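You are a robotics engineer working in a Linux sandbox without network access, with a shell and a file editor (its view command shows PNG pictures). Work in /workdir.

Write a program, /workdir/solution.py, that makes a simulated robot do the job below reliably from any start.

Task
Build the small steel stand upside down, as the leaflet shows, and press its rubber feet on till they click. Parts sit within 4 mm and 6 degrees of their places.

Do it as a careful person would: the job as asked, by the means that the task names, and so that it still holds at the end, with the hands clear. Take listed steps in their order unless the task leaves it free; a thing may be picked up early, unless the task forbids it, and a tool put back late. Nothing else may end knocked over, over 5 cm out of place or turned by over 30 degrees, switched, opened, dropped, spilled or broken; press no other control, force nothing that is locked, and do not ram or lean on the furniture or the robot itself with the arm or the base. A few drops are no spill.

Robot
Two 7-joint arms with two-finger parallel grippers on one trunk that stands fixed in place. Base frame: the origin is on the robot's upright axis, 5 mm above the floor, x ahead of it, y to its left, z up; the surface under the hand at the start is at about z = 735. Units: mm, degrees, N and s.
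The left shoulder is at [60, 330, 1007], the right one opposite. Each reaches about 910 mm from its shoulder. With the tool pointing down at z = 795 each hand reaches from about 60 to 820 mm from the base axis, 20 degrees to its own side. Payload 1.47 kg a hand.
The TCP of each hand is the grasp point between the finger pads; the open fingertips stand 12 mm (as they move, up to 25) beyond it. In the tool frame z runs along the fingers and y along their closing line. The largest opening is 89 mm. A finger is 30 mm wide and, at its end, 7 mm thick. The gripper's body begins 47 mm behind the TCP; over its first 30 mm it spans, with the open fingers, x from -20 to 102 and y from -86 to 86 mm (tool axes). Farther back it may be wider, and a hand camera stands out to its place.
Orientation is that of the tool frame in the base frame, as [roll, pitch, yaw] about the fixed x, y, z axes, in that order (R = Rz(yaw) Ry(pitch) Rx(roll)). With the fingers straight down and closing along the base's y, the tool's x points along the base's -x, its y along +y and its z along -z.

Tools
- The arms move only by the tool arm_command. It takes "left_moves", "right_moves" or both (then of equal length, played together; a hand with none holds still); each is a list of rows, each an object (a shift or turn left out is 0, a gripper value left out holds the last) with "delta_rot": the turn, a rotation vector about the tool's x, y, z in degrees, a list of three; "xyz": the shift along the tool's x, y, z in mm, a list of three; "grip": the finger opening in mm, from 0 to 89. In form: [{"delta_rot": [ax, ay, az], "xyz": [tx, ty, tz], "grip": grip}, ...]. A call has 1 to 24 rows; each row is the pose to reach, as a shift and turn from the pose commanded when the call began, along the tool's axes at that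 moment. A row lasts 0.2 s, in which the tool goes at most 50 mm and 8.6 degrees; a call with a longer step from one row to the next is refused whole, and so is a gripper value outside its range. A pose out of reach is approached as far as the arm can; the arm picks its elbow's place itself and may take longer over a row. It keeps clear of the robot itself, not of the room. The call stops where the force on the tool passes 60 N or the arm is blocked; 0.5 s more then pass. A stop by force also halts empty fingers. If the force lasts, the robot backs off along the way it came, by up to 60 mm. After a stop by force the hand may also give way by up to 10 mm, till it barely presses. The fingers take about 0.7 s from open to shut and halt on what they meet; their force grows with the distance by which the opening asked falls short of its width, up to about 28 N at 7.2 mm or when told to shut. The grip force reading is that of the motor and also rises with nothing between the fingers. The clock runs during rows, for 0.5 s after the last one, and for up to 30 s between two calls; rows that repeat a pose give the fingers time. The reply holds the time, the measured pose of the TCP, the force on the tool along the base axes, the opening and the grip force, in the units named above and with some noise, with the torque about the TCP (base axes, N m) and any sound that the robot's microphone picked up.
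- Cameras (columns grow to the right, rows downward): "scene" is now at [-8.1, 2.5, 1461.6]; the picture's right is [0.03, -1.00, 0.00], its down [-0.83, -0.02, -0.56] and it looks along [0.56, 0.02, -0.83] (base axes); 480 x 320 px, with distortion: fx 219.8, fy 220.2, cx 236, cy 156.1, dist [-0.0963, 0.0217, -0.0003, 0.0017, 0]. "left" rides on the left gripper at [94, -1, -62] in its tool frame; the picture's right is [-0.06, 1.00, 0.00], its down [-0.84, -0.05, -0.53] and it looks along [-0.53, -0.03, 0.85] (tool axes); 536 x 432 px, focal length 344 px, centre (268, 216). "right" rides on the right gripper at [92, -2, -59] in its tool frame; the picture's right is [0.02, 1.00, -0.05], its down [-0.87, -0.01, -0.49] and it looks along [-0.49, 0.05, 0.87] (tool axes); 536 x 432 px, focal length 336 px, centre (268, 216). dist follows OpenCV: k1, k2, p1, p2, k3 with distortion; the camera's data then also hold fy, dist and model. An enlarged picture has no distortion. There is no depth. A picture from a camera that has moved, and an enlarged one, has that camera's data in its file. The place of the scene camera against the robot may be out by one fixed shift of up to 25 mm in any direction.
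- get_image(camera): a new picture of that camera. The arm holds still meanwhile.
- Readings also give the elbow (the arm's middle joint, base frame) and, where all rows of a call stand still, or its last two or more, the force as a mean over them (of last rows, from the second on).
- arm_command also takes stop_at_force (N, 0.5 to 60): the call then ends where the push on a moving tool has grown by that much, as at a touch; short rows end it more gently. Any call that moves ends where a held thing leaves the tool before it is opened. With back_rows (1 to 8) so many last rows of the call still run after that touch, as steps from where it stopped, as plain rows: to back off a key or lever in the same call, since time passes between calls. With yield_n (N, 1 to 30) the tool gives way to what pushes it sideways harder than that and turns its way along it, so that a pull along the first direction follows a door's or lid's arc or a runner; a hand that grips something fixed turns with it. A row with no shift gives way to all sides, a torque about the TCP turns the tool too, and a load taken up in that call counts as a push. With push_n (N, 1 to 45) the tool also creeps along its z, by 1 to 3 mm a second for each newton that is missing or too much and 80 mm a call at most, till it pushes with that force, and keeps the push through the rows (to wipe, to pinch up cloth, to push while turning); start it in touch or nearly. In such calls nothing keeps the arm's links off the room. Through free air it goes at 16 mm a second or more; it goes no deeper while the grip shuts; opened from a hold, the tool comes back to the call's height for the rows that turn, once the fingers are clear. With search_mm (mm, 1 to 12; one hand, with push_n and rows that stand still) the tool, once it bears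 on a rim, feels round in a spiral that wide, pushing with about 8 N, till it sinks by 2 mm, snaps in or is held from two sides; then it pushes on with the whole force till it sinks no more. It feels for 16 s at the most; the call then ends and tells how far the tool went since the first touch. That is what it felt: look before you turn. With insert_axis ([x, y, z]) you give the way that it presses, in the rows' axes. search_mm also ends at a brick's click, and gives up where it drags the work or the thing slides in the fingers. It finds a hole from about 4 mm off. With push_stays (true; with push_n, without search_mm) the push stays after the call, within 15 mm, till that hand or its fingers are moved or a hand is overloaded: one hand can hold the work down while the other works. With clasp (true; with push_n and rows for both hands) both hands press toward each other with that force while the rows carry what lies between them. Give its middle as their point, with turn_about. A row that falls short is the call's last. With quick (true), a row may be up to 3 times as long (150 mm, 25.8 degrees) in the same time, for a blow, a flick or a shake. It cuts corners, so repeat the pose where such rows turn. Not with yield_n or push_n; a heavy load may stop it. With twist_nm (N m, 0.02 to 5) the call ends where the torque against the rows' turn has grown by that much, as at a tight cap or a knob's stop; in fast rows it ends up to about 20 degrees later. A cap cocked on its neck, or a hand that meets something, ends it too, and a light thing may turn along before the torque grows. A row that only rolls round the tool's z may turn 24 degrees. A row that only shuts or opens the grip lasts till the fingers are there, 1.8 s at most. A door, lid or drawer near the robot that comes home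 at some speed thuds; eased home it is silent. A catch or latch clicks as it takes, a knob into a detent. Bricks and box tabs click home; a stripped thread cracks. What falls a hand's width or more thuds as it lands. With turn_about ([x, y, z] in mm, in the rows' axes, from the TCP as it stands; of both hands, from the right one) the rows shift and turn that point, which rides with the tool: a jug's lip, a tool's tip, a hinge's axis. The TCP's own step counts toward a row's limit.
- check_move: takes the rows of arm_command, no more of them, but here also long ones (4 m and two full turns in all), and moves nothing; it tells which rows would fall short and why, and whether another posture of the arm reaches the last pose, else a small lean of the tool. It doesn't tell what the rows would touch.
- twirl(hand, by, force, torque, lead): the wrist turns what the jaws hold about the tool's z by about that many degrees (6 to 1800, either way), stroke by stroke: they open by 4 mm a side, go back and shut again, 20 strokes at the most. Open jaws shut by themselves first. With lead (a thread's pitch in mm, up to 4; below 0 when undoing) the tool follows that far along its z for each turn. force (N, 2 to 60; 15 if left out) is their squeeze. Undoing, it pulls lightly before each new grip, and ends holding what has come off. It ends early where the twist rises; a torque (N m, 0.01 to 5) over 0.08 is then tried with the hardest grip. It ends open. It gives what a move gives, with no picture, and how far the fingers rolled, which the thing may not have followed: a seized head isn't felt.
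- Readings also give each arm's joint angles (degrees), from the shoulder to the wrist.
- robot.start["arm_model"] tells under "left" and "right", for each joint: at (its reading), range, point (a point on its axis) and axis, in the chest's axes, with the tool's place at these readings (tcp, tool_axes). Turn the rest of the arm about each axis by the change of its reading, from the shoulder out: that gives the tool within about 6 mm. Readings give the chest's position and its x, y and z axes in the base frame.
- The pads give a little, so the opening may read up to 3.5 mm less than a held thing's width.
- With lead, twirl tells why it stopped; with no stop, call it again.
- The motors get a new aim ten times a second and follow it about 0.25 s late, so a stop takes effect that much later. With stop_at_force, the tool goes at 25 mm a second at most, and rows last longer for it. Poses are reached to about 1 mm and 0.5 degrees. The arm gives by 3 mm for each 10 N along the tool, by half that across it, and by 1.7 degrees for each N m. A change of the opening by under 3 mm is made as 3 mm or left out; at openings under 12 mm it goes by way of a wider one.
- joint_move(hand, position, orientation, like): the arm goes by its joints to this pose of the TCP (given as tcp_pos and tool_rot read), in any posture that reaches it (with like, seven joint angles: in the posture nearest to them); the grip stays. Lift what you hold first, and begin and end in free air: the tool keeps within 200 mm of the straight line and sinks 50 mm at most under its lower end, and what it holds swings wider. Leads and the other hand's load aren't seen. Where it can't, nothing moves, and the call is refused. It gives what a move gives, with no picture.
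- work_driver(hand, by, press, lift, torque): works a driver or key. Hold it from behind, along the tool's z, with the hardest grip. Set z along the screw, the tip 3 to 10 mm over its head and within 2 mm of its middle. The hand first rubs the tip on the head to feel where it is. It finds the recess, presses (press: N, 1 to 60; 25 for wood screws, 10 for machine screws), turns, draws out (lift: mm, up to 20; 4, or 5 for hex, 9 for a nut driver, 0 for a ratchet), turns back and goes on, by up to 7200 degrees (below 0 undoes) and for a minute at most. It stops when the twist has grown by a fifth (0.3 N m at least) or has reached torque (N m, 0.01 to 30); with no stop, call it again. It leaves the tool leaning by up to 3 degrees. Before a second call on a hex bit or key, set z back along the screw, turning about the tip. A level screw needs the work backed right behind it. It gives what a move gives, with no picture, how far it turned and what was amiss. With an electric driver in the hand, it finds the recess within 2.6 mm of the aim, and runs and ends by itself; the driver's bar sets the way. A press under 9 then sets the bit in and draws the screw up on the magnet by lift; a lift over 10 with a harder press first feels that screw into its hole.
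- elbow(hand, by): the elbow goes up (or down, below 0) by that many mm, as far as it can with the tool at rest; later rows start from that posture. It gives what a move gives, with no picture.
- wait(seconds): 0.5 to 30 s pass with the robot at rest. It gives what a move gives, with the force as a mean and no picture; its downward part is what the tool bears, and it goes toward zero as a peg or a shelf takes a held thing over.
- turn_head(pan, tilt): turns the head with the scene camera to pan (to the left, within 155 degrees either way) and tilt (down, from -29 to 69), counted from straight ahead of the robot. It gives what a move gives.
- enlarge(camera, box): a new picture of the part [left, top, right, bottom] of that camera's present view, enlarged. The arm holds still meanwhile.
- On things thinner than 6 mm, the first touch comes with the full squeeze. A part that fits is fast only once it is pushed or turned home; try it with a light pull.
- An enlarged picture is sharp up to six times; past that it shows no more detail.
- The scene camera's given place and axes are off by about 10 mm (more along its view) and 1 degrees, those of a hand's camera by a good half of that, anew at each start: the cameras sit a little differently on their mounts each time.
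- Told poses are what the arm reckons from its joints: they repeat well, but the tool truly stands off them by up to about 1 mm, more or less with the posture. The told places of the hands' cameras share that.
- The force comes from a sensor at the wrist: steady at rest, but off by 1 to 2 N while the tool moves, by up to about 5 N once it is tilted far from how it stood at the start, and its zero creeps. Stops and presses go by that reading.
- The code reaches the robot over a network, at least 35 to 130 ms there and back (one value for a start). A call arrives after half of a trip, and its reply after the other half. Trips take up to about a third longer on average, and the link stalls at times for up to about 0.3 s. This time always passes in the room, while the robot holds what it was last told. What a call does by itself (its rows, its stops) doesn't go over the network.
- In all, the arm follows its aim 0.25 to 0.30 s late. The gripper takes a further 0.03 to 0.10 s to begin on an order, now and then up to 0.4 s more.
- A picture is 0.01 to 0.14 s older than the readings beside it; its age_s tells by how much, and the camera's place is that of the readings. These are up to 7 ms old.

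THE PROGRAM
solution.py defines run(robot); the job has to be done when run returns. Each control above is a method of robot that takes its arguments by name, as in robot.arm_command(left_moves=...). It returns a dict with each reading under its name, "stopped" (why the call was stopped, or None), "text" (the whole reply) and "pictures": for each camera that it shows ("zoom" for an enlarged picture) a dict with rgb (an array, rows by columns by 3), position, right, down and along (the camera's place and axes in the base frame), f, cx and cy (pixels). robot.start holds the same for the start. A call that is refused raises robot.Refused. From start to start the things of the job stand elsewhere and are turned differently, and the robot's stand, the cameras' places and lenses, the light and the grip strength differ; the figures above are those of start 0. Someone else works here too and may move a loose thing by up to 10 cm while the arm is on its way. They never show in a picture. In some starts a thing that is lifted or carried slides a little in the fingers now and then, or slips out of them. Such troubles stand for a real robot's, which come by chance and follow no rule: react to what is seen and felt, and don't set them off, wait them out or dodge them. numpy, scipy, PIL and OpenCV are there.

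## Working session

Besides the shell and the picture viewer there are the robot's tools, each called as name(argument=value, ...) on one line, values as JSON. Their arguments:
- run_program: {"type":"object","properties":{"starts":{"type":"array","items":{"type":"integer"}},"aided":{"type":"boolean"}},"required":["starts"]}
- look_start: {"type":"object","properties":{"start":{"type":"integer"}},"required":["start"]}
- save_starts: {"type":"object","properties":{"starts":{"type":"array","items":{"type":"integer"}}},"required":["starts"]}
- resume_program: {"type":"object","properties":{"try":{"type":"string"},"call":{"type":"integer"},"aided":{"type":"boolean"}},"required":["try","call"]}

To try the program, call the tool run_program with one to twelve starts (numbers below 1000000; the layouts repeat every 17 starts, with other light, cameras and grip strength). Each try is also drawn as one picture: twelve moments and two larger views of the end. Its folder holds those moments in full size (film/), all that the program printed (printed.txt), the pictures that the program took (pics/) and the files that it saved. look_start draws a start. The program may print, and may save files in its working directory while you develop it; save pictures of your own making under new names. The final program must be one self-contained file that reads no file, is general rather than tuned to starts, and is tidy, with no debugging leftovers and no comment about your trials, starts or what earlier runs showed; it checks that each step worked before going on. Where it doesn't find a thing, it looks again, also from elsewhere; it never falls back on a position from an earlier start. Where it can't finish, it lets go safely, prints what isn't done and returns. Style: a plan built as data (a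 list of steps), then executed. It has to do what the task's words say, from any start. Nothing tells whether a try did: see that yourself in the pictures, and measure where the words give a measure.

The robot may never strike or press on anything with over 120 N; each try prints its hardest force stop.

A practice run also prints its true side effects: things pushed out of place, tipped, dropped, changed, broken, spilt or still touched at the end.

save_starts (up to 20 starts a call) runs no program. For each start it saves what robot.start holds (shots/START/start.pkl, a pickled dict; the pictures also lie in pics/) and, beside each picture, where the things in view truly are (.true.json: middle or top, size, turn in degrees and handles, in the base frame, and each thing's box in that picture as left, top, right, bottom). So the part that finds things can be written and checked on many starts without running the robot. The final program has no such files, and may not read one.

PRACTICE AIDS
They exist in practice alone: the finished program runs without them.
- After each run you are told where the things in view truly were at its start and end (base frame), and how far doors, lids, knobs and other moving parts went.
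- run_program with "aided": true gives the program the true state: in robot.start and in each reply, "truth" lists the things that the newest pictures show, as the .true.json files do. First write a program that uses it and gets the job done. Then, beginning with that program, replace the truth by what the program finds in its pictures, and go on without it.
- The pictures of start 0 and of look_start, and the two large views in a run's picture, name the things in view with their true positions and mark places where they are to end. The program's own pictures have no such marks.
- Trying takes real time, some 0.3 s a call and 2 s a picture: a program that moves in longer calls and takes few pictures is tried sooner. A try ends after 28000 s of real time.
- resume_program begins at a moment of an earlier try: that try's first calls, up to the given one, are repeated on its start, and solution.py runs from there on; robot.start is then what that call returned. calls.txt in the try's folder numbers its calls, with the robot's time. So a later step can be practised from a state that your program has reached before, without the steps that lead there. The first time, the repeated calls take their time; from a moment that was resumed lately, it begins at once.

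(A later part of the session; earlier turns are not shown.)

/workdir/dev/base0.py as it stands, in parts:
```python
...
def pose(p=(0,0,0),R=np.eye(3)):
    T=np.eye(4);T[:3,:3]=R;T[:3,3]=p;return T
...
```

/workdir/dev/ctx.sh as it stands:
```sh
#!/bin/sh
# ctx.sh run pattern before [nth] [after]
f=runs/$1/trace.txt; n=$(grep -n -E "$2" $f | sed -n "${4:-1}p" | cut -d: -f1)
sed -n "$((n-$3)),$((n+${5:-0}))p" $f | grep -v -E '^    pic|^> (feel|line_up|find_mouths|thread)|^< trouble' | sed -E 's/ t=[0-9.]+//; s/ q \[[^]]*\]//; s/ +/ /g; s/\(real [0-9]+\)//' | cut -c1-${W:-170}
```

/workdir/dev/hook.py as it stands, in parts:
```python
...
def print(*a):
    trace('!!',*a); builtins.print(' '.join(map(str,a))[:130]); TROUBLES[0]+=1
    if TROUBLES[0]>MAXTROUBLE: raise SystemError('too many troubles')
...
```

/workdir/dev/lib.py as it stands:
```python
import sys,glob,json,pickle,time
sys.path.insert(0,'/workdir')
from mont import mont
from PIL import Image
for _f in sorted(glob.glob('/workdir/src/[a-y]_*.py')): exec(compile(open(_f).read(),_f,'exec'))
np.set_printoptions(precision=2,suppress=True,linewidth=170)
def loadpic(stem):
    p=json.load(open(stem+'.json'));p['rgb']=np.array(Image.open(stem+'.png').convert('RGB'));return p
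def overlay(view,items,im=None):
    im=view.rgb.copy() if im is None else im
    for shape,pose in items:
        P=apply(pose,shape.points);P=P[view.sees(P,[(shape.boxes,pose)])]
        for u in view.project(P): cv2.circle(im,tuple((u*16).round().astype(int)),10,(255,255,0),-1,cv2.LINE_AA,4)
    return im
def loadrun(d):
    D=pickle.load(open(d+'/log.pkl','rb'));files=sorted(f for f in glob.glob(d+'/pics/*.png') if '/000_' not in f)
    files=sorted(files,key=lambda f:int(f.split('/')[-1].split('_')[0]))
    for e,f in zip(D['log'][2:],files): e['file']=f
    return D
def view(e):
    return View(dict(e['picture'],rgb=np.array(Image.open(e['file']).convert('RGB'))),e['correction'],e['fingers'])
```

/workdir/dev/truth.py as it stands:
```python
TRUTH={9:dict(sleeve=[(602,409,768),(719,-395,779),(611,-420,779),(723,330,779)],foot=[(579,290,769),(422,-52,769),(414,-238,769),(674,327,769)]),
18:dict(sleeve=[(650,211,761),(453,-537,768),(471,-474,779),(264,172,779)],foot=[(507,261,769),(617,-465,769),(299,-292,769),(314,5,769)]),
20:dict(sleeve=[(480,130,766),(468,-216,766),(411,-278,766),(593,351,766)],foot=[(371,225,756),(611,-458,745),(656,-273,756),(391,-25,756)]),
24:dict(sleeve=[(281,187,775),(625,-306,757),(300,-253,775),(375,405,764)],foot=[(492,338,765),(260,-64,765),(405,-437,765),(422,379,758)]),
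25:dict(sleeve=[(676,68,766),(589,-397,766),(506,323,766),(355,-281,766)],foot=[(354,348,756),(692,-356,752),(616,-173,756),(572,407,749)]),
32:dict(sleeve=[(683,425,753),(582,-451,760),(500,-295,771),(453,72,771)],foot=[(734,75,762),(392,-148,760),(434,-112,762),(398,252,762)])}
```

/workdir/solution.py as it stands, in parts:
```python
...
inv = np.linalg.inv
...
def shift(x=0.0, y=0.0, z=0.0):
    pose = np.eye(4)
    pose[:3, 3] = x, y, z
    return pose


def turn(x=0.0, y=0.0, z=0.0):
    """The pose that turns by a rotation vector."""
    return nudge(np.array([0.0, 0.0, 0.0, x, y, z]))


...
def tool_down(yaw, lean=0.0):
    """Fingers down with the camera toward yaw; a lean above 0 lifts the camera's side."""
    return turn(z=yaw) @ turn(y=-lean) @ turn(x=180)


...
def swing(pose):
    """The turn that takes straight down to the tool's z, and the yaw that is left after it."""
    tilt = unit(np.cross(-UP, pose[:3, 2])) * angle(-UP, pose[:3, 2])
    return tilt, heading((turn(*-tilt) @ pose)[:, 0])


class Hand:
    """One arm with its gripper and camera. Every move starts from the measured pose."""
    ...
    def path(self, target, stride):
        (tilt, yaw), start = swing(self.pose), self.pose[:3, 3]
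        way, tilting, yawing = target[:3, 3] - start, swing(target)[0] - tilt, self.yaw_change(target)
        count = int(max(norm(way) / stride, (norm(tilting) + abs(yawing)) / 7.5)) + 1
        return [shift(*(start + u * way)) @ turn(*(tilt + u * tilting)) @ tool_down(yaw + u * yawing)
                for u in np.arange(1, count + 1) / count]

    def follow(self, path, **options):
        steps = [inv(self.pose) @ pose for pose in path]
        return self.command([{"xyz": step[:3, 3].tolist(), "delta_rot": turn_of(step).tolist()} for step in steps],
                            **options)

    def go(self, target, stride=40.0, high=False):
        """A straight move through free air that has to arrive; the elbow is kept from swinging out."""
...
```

View /tmp/m2.png

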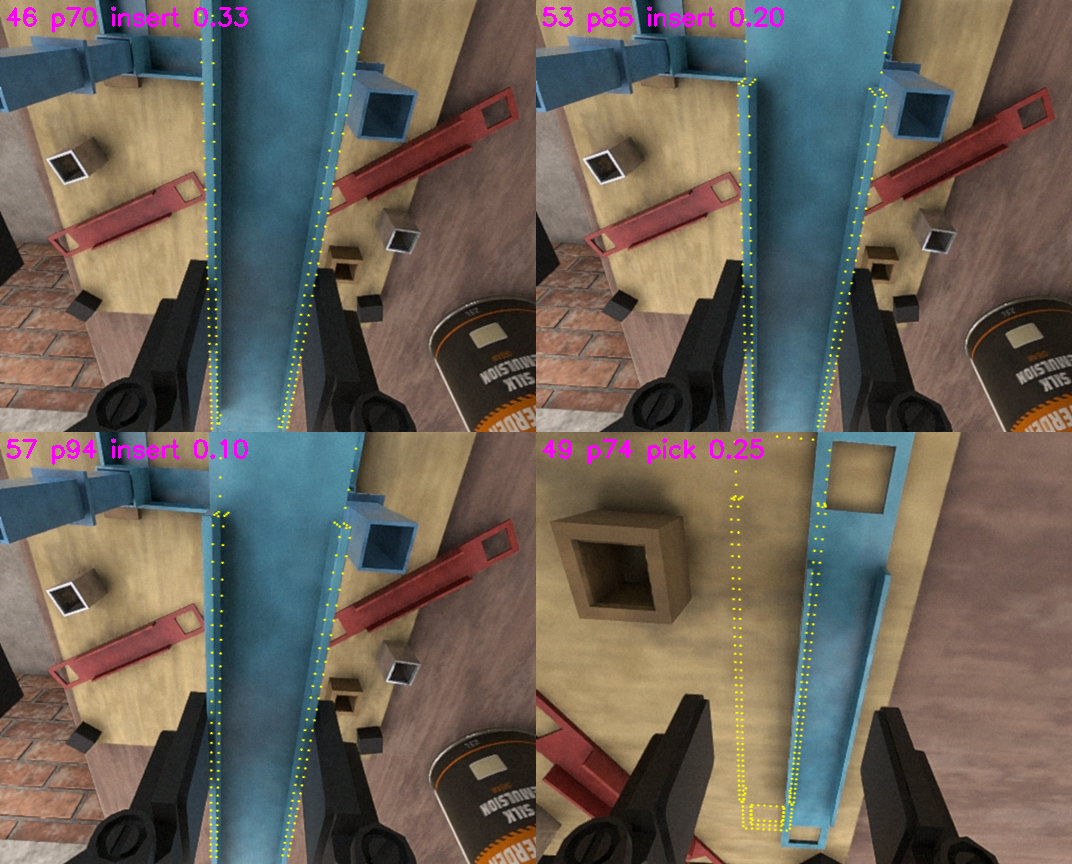

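View /tmp/m.png

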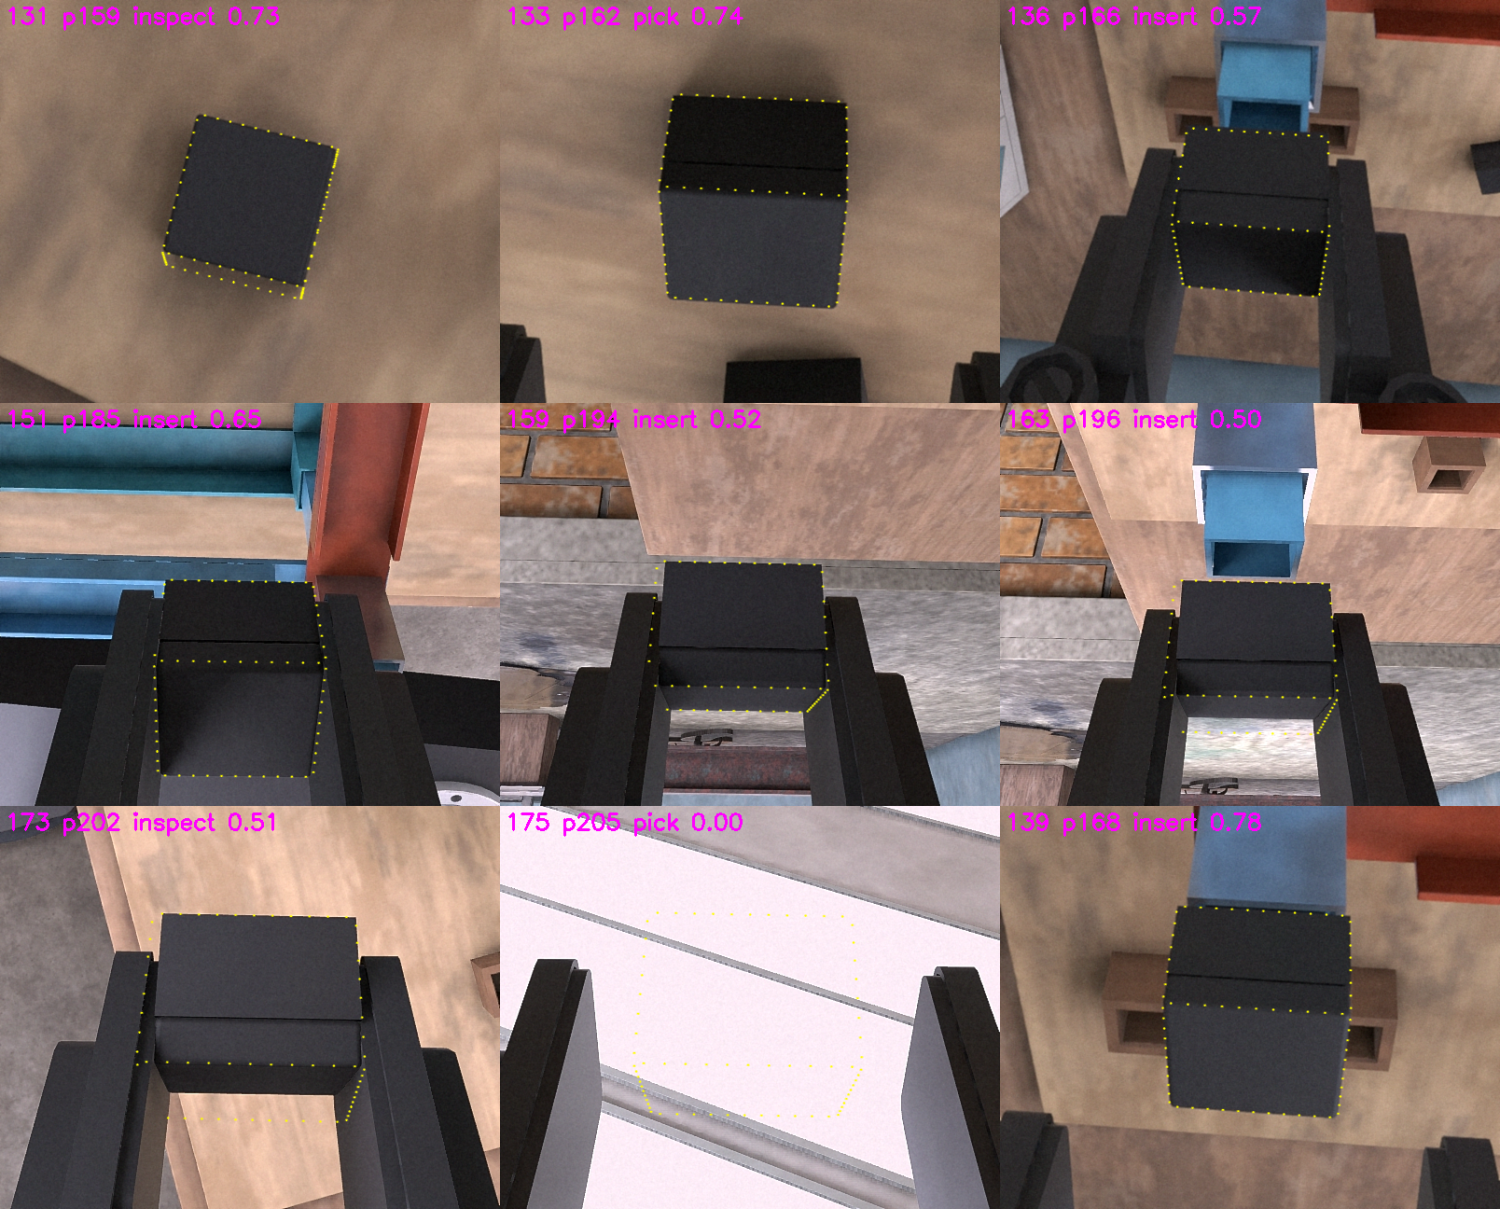

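```bash
cd /workdir && n=$(grep -n 'FIT 180 ' runs/014_start17/trace.txt | cut -d: -f1); sed -n "$n,\$p" runs/014_start17/trace.txt | grep -v -E '^> feel|^< tr' | sed -E 's/ +/ /g' | cut -c1-260; dev/ctx.sh 014_start17 '< insert foot 1' 13; dev/ctx.sh 014_start17 '< insert sleeve 3' 13
```

```text
 FIT 180 pick foot sup 0.58 d [ 0.52 -1.25 0.26] [-0. 0. -0.4] pics [214]
 l #819 t=1144.8 [319.3 131. 780.1] tilt [-21. 21.3] yaw 44.8 q [-83 -20 106 146 56 60 23] d302 ey211 F [ 0. -0.9 -0.7] o 46.7 
< feel False [0.15 0.31 0.28] [0.02 0.01 0.38]
 l #820 t=1146.0 [319.3 131. 780.1] tilt [-21. 21.3] yaw 44.8 q [-83 -20 106 146 56 60 23] d302 ey211 F [ 0. -1.1 -0.4] o 25.9 
 l #821 t=1148.4 [319.6 131. 814.7] tilt [-21. 21.4] yaw 44.8 q [-65 -16 87 146 50 62 30] d303 ey239 F [ 0.1 -0.8 -0.8] o 25.9 
< feel False [ 0.3 0. -0.4] [-0.07 0.07 0. ]
> insert foot 3 (real 1267)
 l #822 t=1150.2 [319.2 130.6 990.4] tilt [-21. 21.3] yaw 44.8 q [-43 -34 50 132 45 97 36] d364 ey206 F [ 0.3 -1. -0.8] o 25.9 
 l #823 t=1155.6 [ 377.1 -166.9 985. ] tilt [ 6.5 -59.7] yaw 6.2 q [ 40 23 42 106 -79 79 121] d483 ey206 F [ 0. -0.9 -0.5] o 25.9 
 l #824 t=1156.6 [ 354.8 -195.3 986.2] tilt [ 2.1 -63.3] yaw 11.6 q [ 45 25 42 104 -84 81 132] d489 ey192 F [-0.1 -1. -0.3] o 25.9 
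 l #825 t=1157.5 [ 355. -195. 986.3] tilt [ 2.1 -63.2] yaw 11.6 q [ 45 25 42 104 -84 81 132] d489 ey192 F [ 0. -0.8 -0.4] o 25.9 
 l #826 t=1158.3 [ 355.1 -195. 986.2] tilt [ 2.1 -63.2] yaw 11.6 q [ 45 25 42 104 -84 81 132] d489 ey192 F [ 0. -1. -0.5] o 25.9 
 l #827 t=1159.5 [ 355.1 -195. 986.2] tilt [ 2.1 -63.2] yaw 11.6 q [ 45 25 42 104 -84 81 132] d489 ey192 F [ 0. -1. -0.6] o 25.9 
!! fit foot 4: the left arm fell short of its aim
 FIT 155 thread foot sup 0.70 d [ 1.05 0.12 -2.18] [-0.03 5.71 0.11] pics [187]
< thread foot True
 r #703 [ 553.2 -145.5 929.4] tilt [-0.4 1.4] yaw 6.8 d488 ey-301 F [0.2 0.1 0. ] o 26.2 
< feel False [ 0.18 0.2 -0.63] [ 0.01 -0.48 -0.18]
 r #704 [ 553.1 -145.4 926.3] tilt [-0.6 1.5] yaw 6.8 d488 ey-301 F [0.5 0.4 3.2] o 26.2 
< feel False [0.08 0.3 2.77] [-0.21 -0.31 -0.17]
 r #705 [ 552.9 -145.5 923.5] tilt [-0.4 1.8] yaw 7.1 d487 ey-301 F [0. 0.1 0.2] o 40.6 
 r #706 [ 554.3 -145.5 969.5] tilt [-0.4 1.8] yaw 7.1 d506 ey-302 F [0.1 0.3 0.2] o 40.6 
 FIT 156 insert foot sup 0.81 d [-0.82 -0.09 -0.62] [ 0.29 -2.03 0.28] pics [188]
< insert foot 1 off [0.08 1.25 0.65] tilt 2.3
 FIT 113 thread sleeve sup 0.66 d [ 0.1 -0.14 -0.19] [-0.01 0.27 -0.07] pics [138]
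< thread sleeve True
 r #524 [ 397.6 -159.7 906.1] tilt [-25.6 -3.3] yaw 97.0 d382 ey-306 F [ 0. -0.1 -0.3] o 24.3 
< feel False [-0.39 0.5 -0.13] [0.29 0.06 0.41]
 r #525 [ 398.3 -160.7 899.8] tilt [-26. -3.3] yaw 96.5 d381 ey-304 F [ 0.1 -0.1 0.5] o 24.3 
< feel False [ 0.31 -0.5 0.07] [-0.09 -0.16 -0.1 ]
 r #526 [ 398.3 -160.6 899.8] tilt [-26. -3.3] yaw 96.5 d381 ey-304 F [ 0.2 -0.1 0.3] o 38.7 
 r #527 [ 395.3 -140.7 940.5] tilt [-26.1 -3.2] yaw 96.5 d407 ey-306 F [-0.2 0. 0. ] o 38.7 
 FIT 114 insert sleeve sup 0.81 d [-0.21 -0.42 -0.52] [-0.06 0.2 0.16] pics [139]
< insert sleeve 3 off [ 0.35 -1.23 -1.95] tilt 0.2
```

```bash
cd /workdir && python3 -c "
import pickle,numpy as np
d=pickle.load(open('shots/17/start.pkl','rb'))
for s in ('left','right'): print(s,np.round(d['arm_model'][s]['range']).astype(int).tolist())
print(np.round(d['arm_model']['left']['point']).astype(int).tolist())
"; cat dev/t6.py dev/t8.py
```

```text
left [[-175, 175], [-116, 118], [-175, 175], [-3, 181], [-175, 175], [-95, 178], [-175, 175]]
right [[-175, 175], [-116, 118], [-175, 175], [-3, 181], [-175, 175], [-95, 178], [-175, 175]]
[[60, 330, 0], [60, 330, 0], [-30, 226, 259], [17, 237, 280], [348, 351, 309], [348, 351, 309], [418, 380, 212]]
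from lib import *
from truth import *
for n in map(int,sys.argv[1:]):
    D=loadrun(glob.glob(f'../runs/01[01]_start{n}')[0]);V=[view(e) for e in D['log'] if e['tag']=='survey']
    t=time.time();B=Bench(D['F'],D['s']);print('start',n,time.time()-t)
    for kind in COLOUR:
        t=time.time();cov=[v.silhouette(B.bodies()+[v.fingers],2) for v in V]
        sp=B.patches(kind,V,cov);t1=time.time();out=[]
        for m,place,yaw,st in sp[:30]:
            pose,sup=B.match(kind,V,cov,place,yaw,st);p=Part(kind,B.shapes[kind],pose)
            out.append((sup,B.colour_share(p,V,cov),m,p))
        out.sort(key=lambda o:-o[0]-.4*o[1]+B.unlikely(o[3].middle));k=0;txt=[]
        for sup,col,m,p in out:
            dup=any(Solids([(q.shape.hull,q.pose)]).gaps(Solids([(p.shape.hull,p.pose)]))[0]<-5 for q in B.parts)
            if not dup:
                k+=1
                if k<=len(SEATS[kind]): B.parts.append(p)
                if k>len(SEATS[kind])+1: break
            err=min(norm(p.middle-x) for x in TRUTH[n][kind]) if kind in TRUTH[n] else 0
            (lambda x:None if dup else txt.append(x))( f"[{sup-B.unlikely(p.middle):.2f} c{col*10:.0f} m{m*10:.0f} e{err:.0f}]")
        print(kind,len(sp),f'{t1-t:.1f}+{time.time()-t1:.1f}s',*txt)
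from lib import *
class Rb: pass
for n in map(int,sys.argv[1:]):
    D=loadrun(glob.glob(f'../runs/01[01]_start{n}')[0]);V=[view(e) for e in D['log'] if e['tag']=='survey']
    import os
    B=Bench(D['F'],D['s']);c=f'/tmp/parts{n}.pkl';t=time.time()
    if os.path.exists(c): B.parts=[Part(k,B.shapes[k],p) for k,p in pickle.load(open(c,'rb'))]
    else:
        for kind in COLOUR: B.find(kind,V)
        pickle.dump([(p.kind,p.pose) for p in B.parts],open(c,'wb'))
    r=Rb();r.start=pickle.load(open('../shots/18/start.pkl','rb'));H=[Hand(r,'left'),Hand(r,'right')]
    print('start',n,B.missing(),round(time.time()-t,1));t=time.time()
    B0=[(p,p.body) for p in B.parts]
    for kind in SEATS:
        L=B.loose(kind);S=[B.seat(kind,k) for k in range(len(SEATS[kind]))]
        cost=[[norm(x[:3,3]-min(H,key=lambda h:norm(h.shoulder-p.middle)).shoulder)**2+.2*norm(x[:3,3]-p.middle)**2 for x in S] for p in L];o=[]
        for i,j in zip(*linear_sum_assignment(cost)):
            p=L[i];c=Room(B,B.bodies(p),H).carry(p,p.pose,S[j])
            o.append(f"[{c.cost:.1f} {c.hand.side[0]} l{heading([-c.grasp.pose[2,2],c.grasp.pose[0,2]]):.0f} o{c.pick.opening}{'' if p.upright else ' t%.0f'%angle(p.pose[:3,2],UP)}]" if c.hand else f"[NONE {p.middle.round()} t{angle(p.pose[:3,2],UP):.0f}]")
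            if c.cost<3: o.pop()
            else:
                t1=time.time();d=Room(B,B.fixtures+[b for q,b in B0 if q is not p],H).detour(p,S[j],Room(B,B.bodies(p),H));c=d[1]
                o.append(f"-> {d[0]:.1f} {time.time()-t1:.0f}s"+(f" first {c.cost:.1f} {c.hand.side[0]} w{c.grasp.width:.0f} l{heading([-c.grasp.pose[2,2],c.grasp.pose[0,2]]):.0f} {c.grasp.pose[:3,3].round()} toolz {(p.pose@c.pick.likeness@c.pick.tool)[:3,2]} to {d[2][:3,3].round()} z{d[2][:3,2].round()}" if c else ''))
            p.pose=S[j];p.seat=j
        if o: print(' ',kind,*o)
    print(round(time.time()-t,1))
```

```bash
cd /workdir && cat src/[a-e]_*.py > solution.py && cat >> solution.py <<'EOF'
def run(robot):
    r,l=Hand(robot,'right'),Hand(robot,'left')
    r.go(shift(410,-460,1097)@tool_down(0))
    l.go(shift(400,130,1090)@tool_down(0))
    T=shift(377,-167,985)@turn(6.5,-59.7)@tool_down(6.2)
    l.go(T); print(l.pose[:3,3],l.elbow)
    for d in (-20,-50,0),(-50,-60,0),(0,-90,0):
        s=inv(l.pose)@shift(*d)@T
        print(robot.check_move(left_moves=[dict(xyz=s[:3,3].tolist())])['text'][:330])
    l.follow(l.path(shift(-30,-60,0)@T,30)); print(l.pose[:3,3],swing(l.pose),l.elbow,r.elbow)
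EOF
```

```text
(no output)
```

run_program(starts=[17])

```text
start 17: the program ran to its end; ended at 18 s after 9 calls; force stops 0; side effects: none; picture: runs/015_start17/film.png
truly, at the start (base frame, mm): stand leg middle [476.0, 253.0, 827.0], turned 97.0 degrees; square sleeve middle [620.0, 58.0, 766.0], turned 97.0 degrees; stand leg middle [544.0, -341.0, 827.0], turned 97.0 degrees; square sleeve middle [636.0, -199.0, 766.0], turned -162.0 degrees; stand leg middle [620.0, -332.0, 827.0], turned 97.0 degrees; square sleeve middle [361.0, -294.0, 766.0], turned 81.0 degrees; stand leg middle [551.0, 261.0, 827.0], turned 97.0 degrees; square sleeve middle [267.0, 248.0, 766.0], turned -166.0 degrees; long rail middle [429.0, 120.0, 753.0], turned 14.0 degrees; long rail middle [441.0, 178.0, 753.0], turned -165.0 degrees; short rail middle [504.0, -247.0, 753.0], turned 32.0 degrees; short rail middle [301.0, -140.0, 753.0], turned -84.0 degrees; rubber foot middle [431.0, 309.0, 756.0], turned 108.0 degrees; rubber foot middle [599.0, -381.0, 756.0], turned -70.0 degrees; rubber foot middle [367.0, 278.0, 756.0], turned -152.0 degrees; stand frame middle [463.0, -49.0, 765.0], turned -83.0 degrees
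truly, at the end (base frame, mm): stand leg middle [476.0, 253.0, 827.0], turned 97.0 degrees; square sleeve middle [620.0, 58.0, 766.0], turned 97.0 degrees; stand leg middle [544.0, -341.0, 827.0], turned 97.0 degrees; square sleeve middle [636.0, -199.0, 766.0], turned -162.0 degrees; stand leg middle [620.0, -332.0, 827.0], turned 97.0 degrees; square sleeve middle [361.0, -294.0, 766.0], turned 81.0 degrees; stand leg middle [551.0, 261.0, 827.0], turned 97.0 degrees; square sleeve middle [267.0, 248.0, 766.0], turned -166.0 degrees; long rail middle [429.0, 120.0, 753.0], turned 14.0 degrees; long rail middle [441.0, 178.0, 753.0], turned -165.0 degrees; short rail middle [504.0, -247.0, 753.0], turned 32.0 degrees; short rail middle [301.0, -140.0, 753.0], turned -84.0 degrees; rubber foot middle [431.0, 309.0, 756.0], turned 108.0 degrees; rubber foot middle [335.0, -396.0, 756.0], turned 90.0 degrees; rubber foot middle [599.0, -381.0, 756.0], turned -70.0 degrees; rubber foot middle [367.0, 278.0, 756.0], turned -152.0 degrees
[ 376.1 -167.   984.1] [ 142.1  205.1 1264.1]
every row is in reach
left hand would fall short: row 1 (row 1: the arm would meet the other arm; short by 36.0 mm and 0.0 degrees; no clear posture reaches the last pose from here; it does with the tool turned by [-8.0, -1.0, -13.0] degrees about the base axes)
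every row is in reach
[ 356.  -210.8  984.6] (array([  6.83553854, -59.71021303,   0.        ]), np.float64(6.415702959934827)) [ 148.9  168.9 1240.9] [   7.1 -332.1 1300.1]
```

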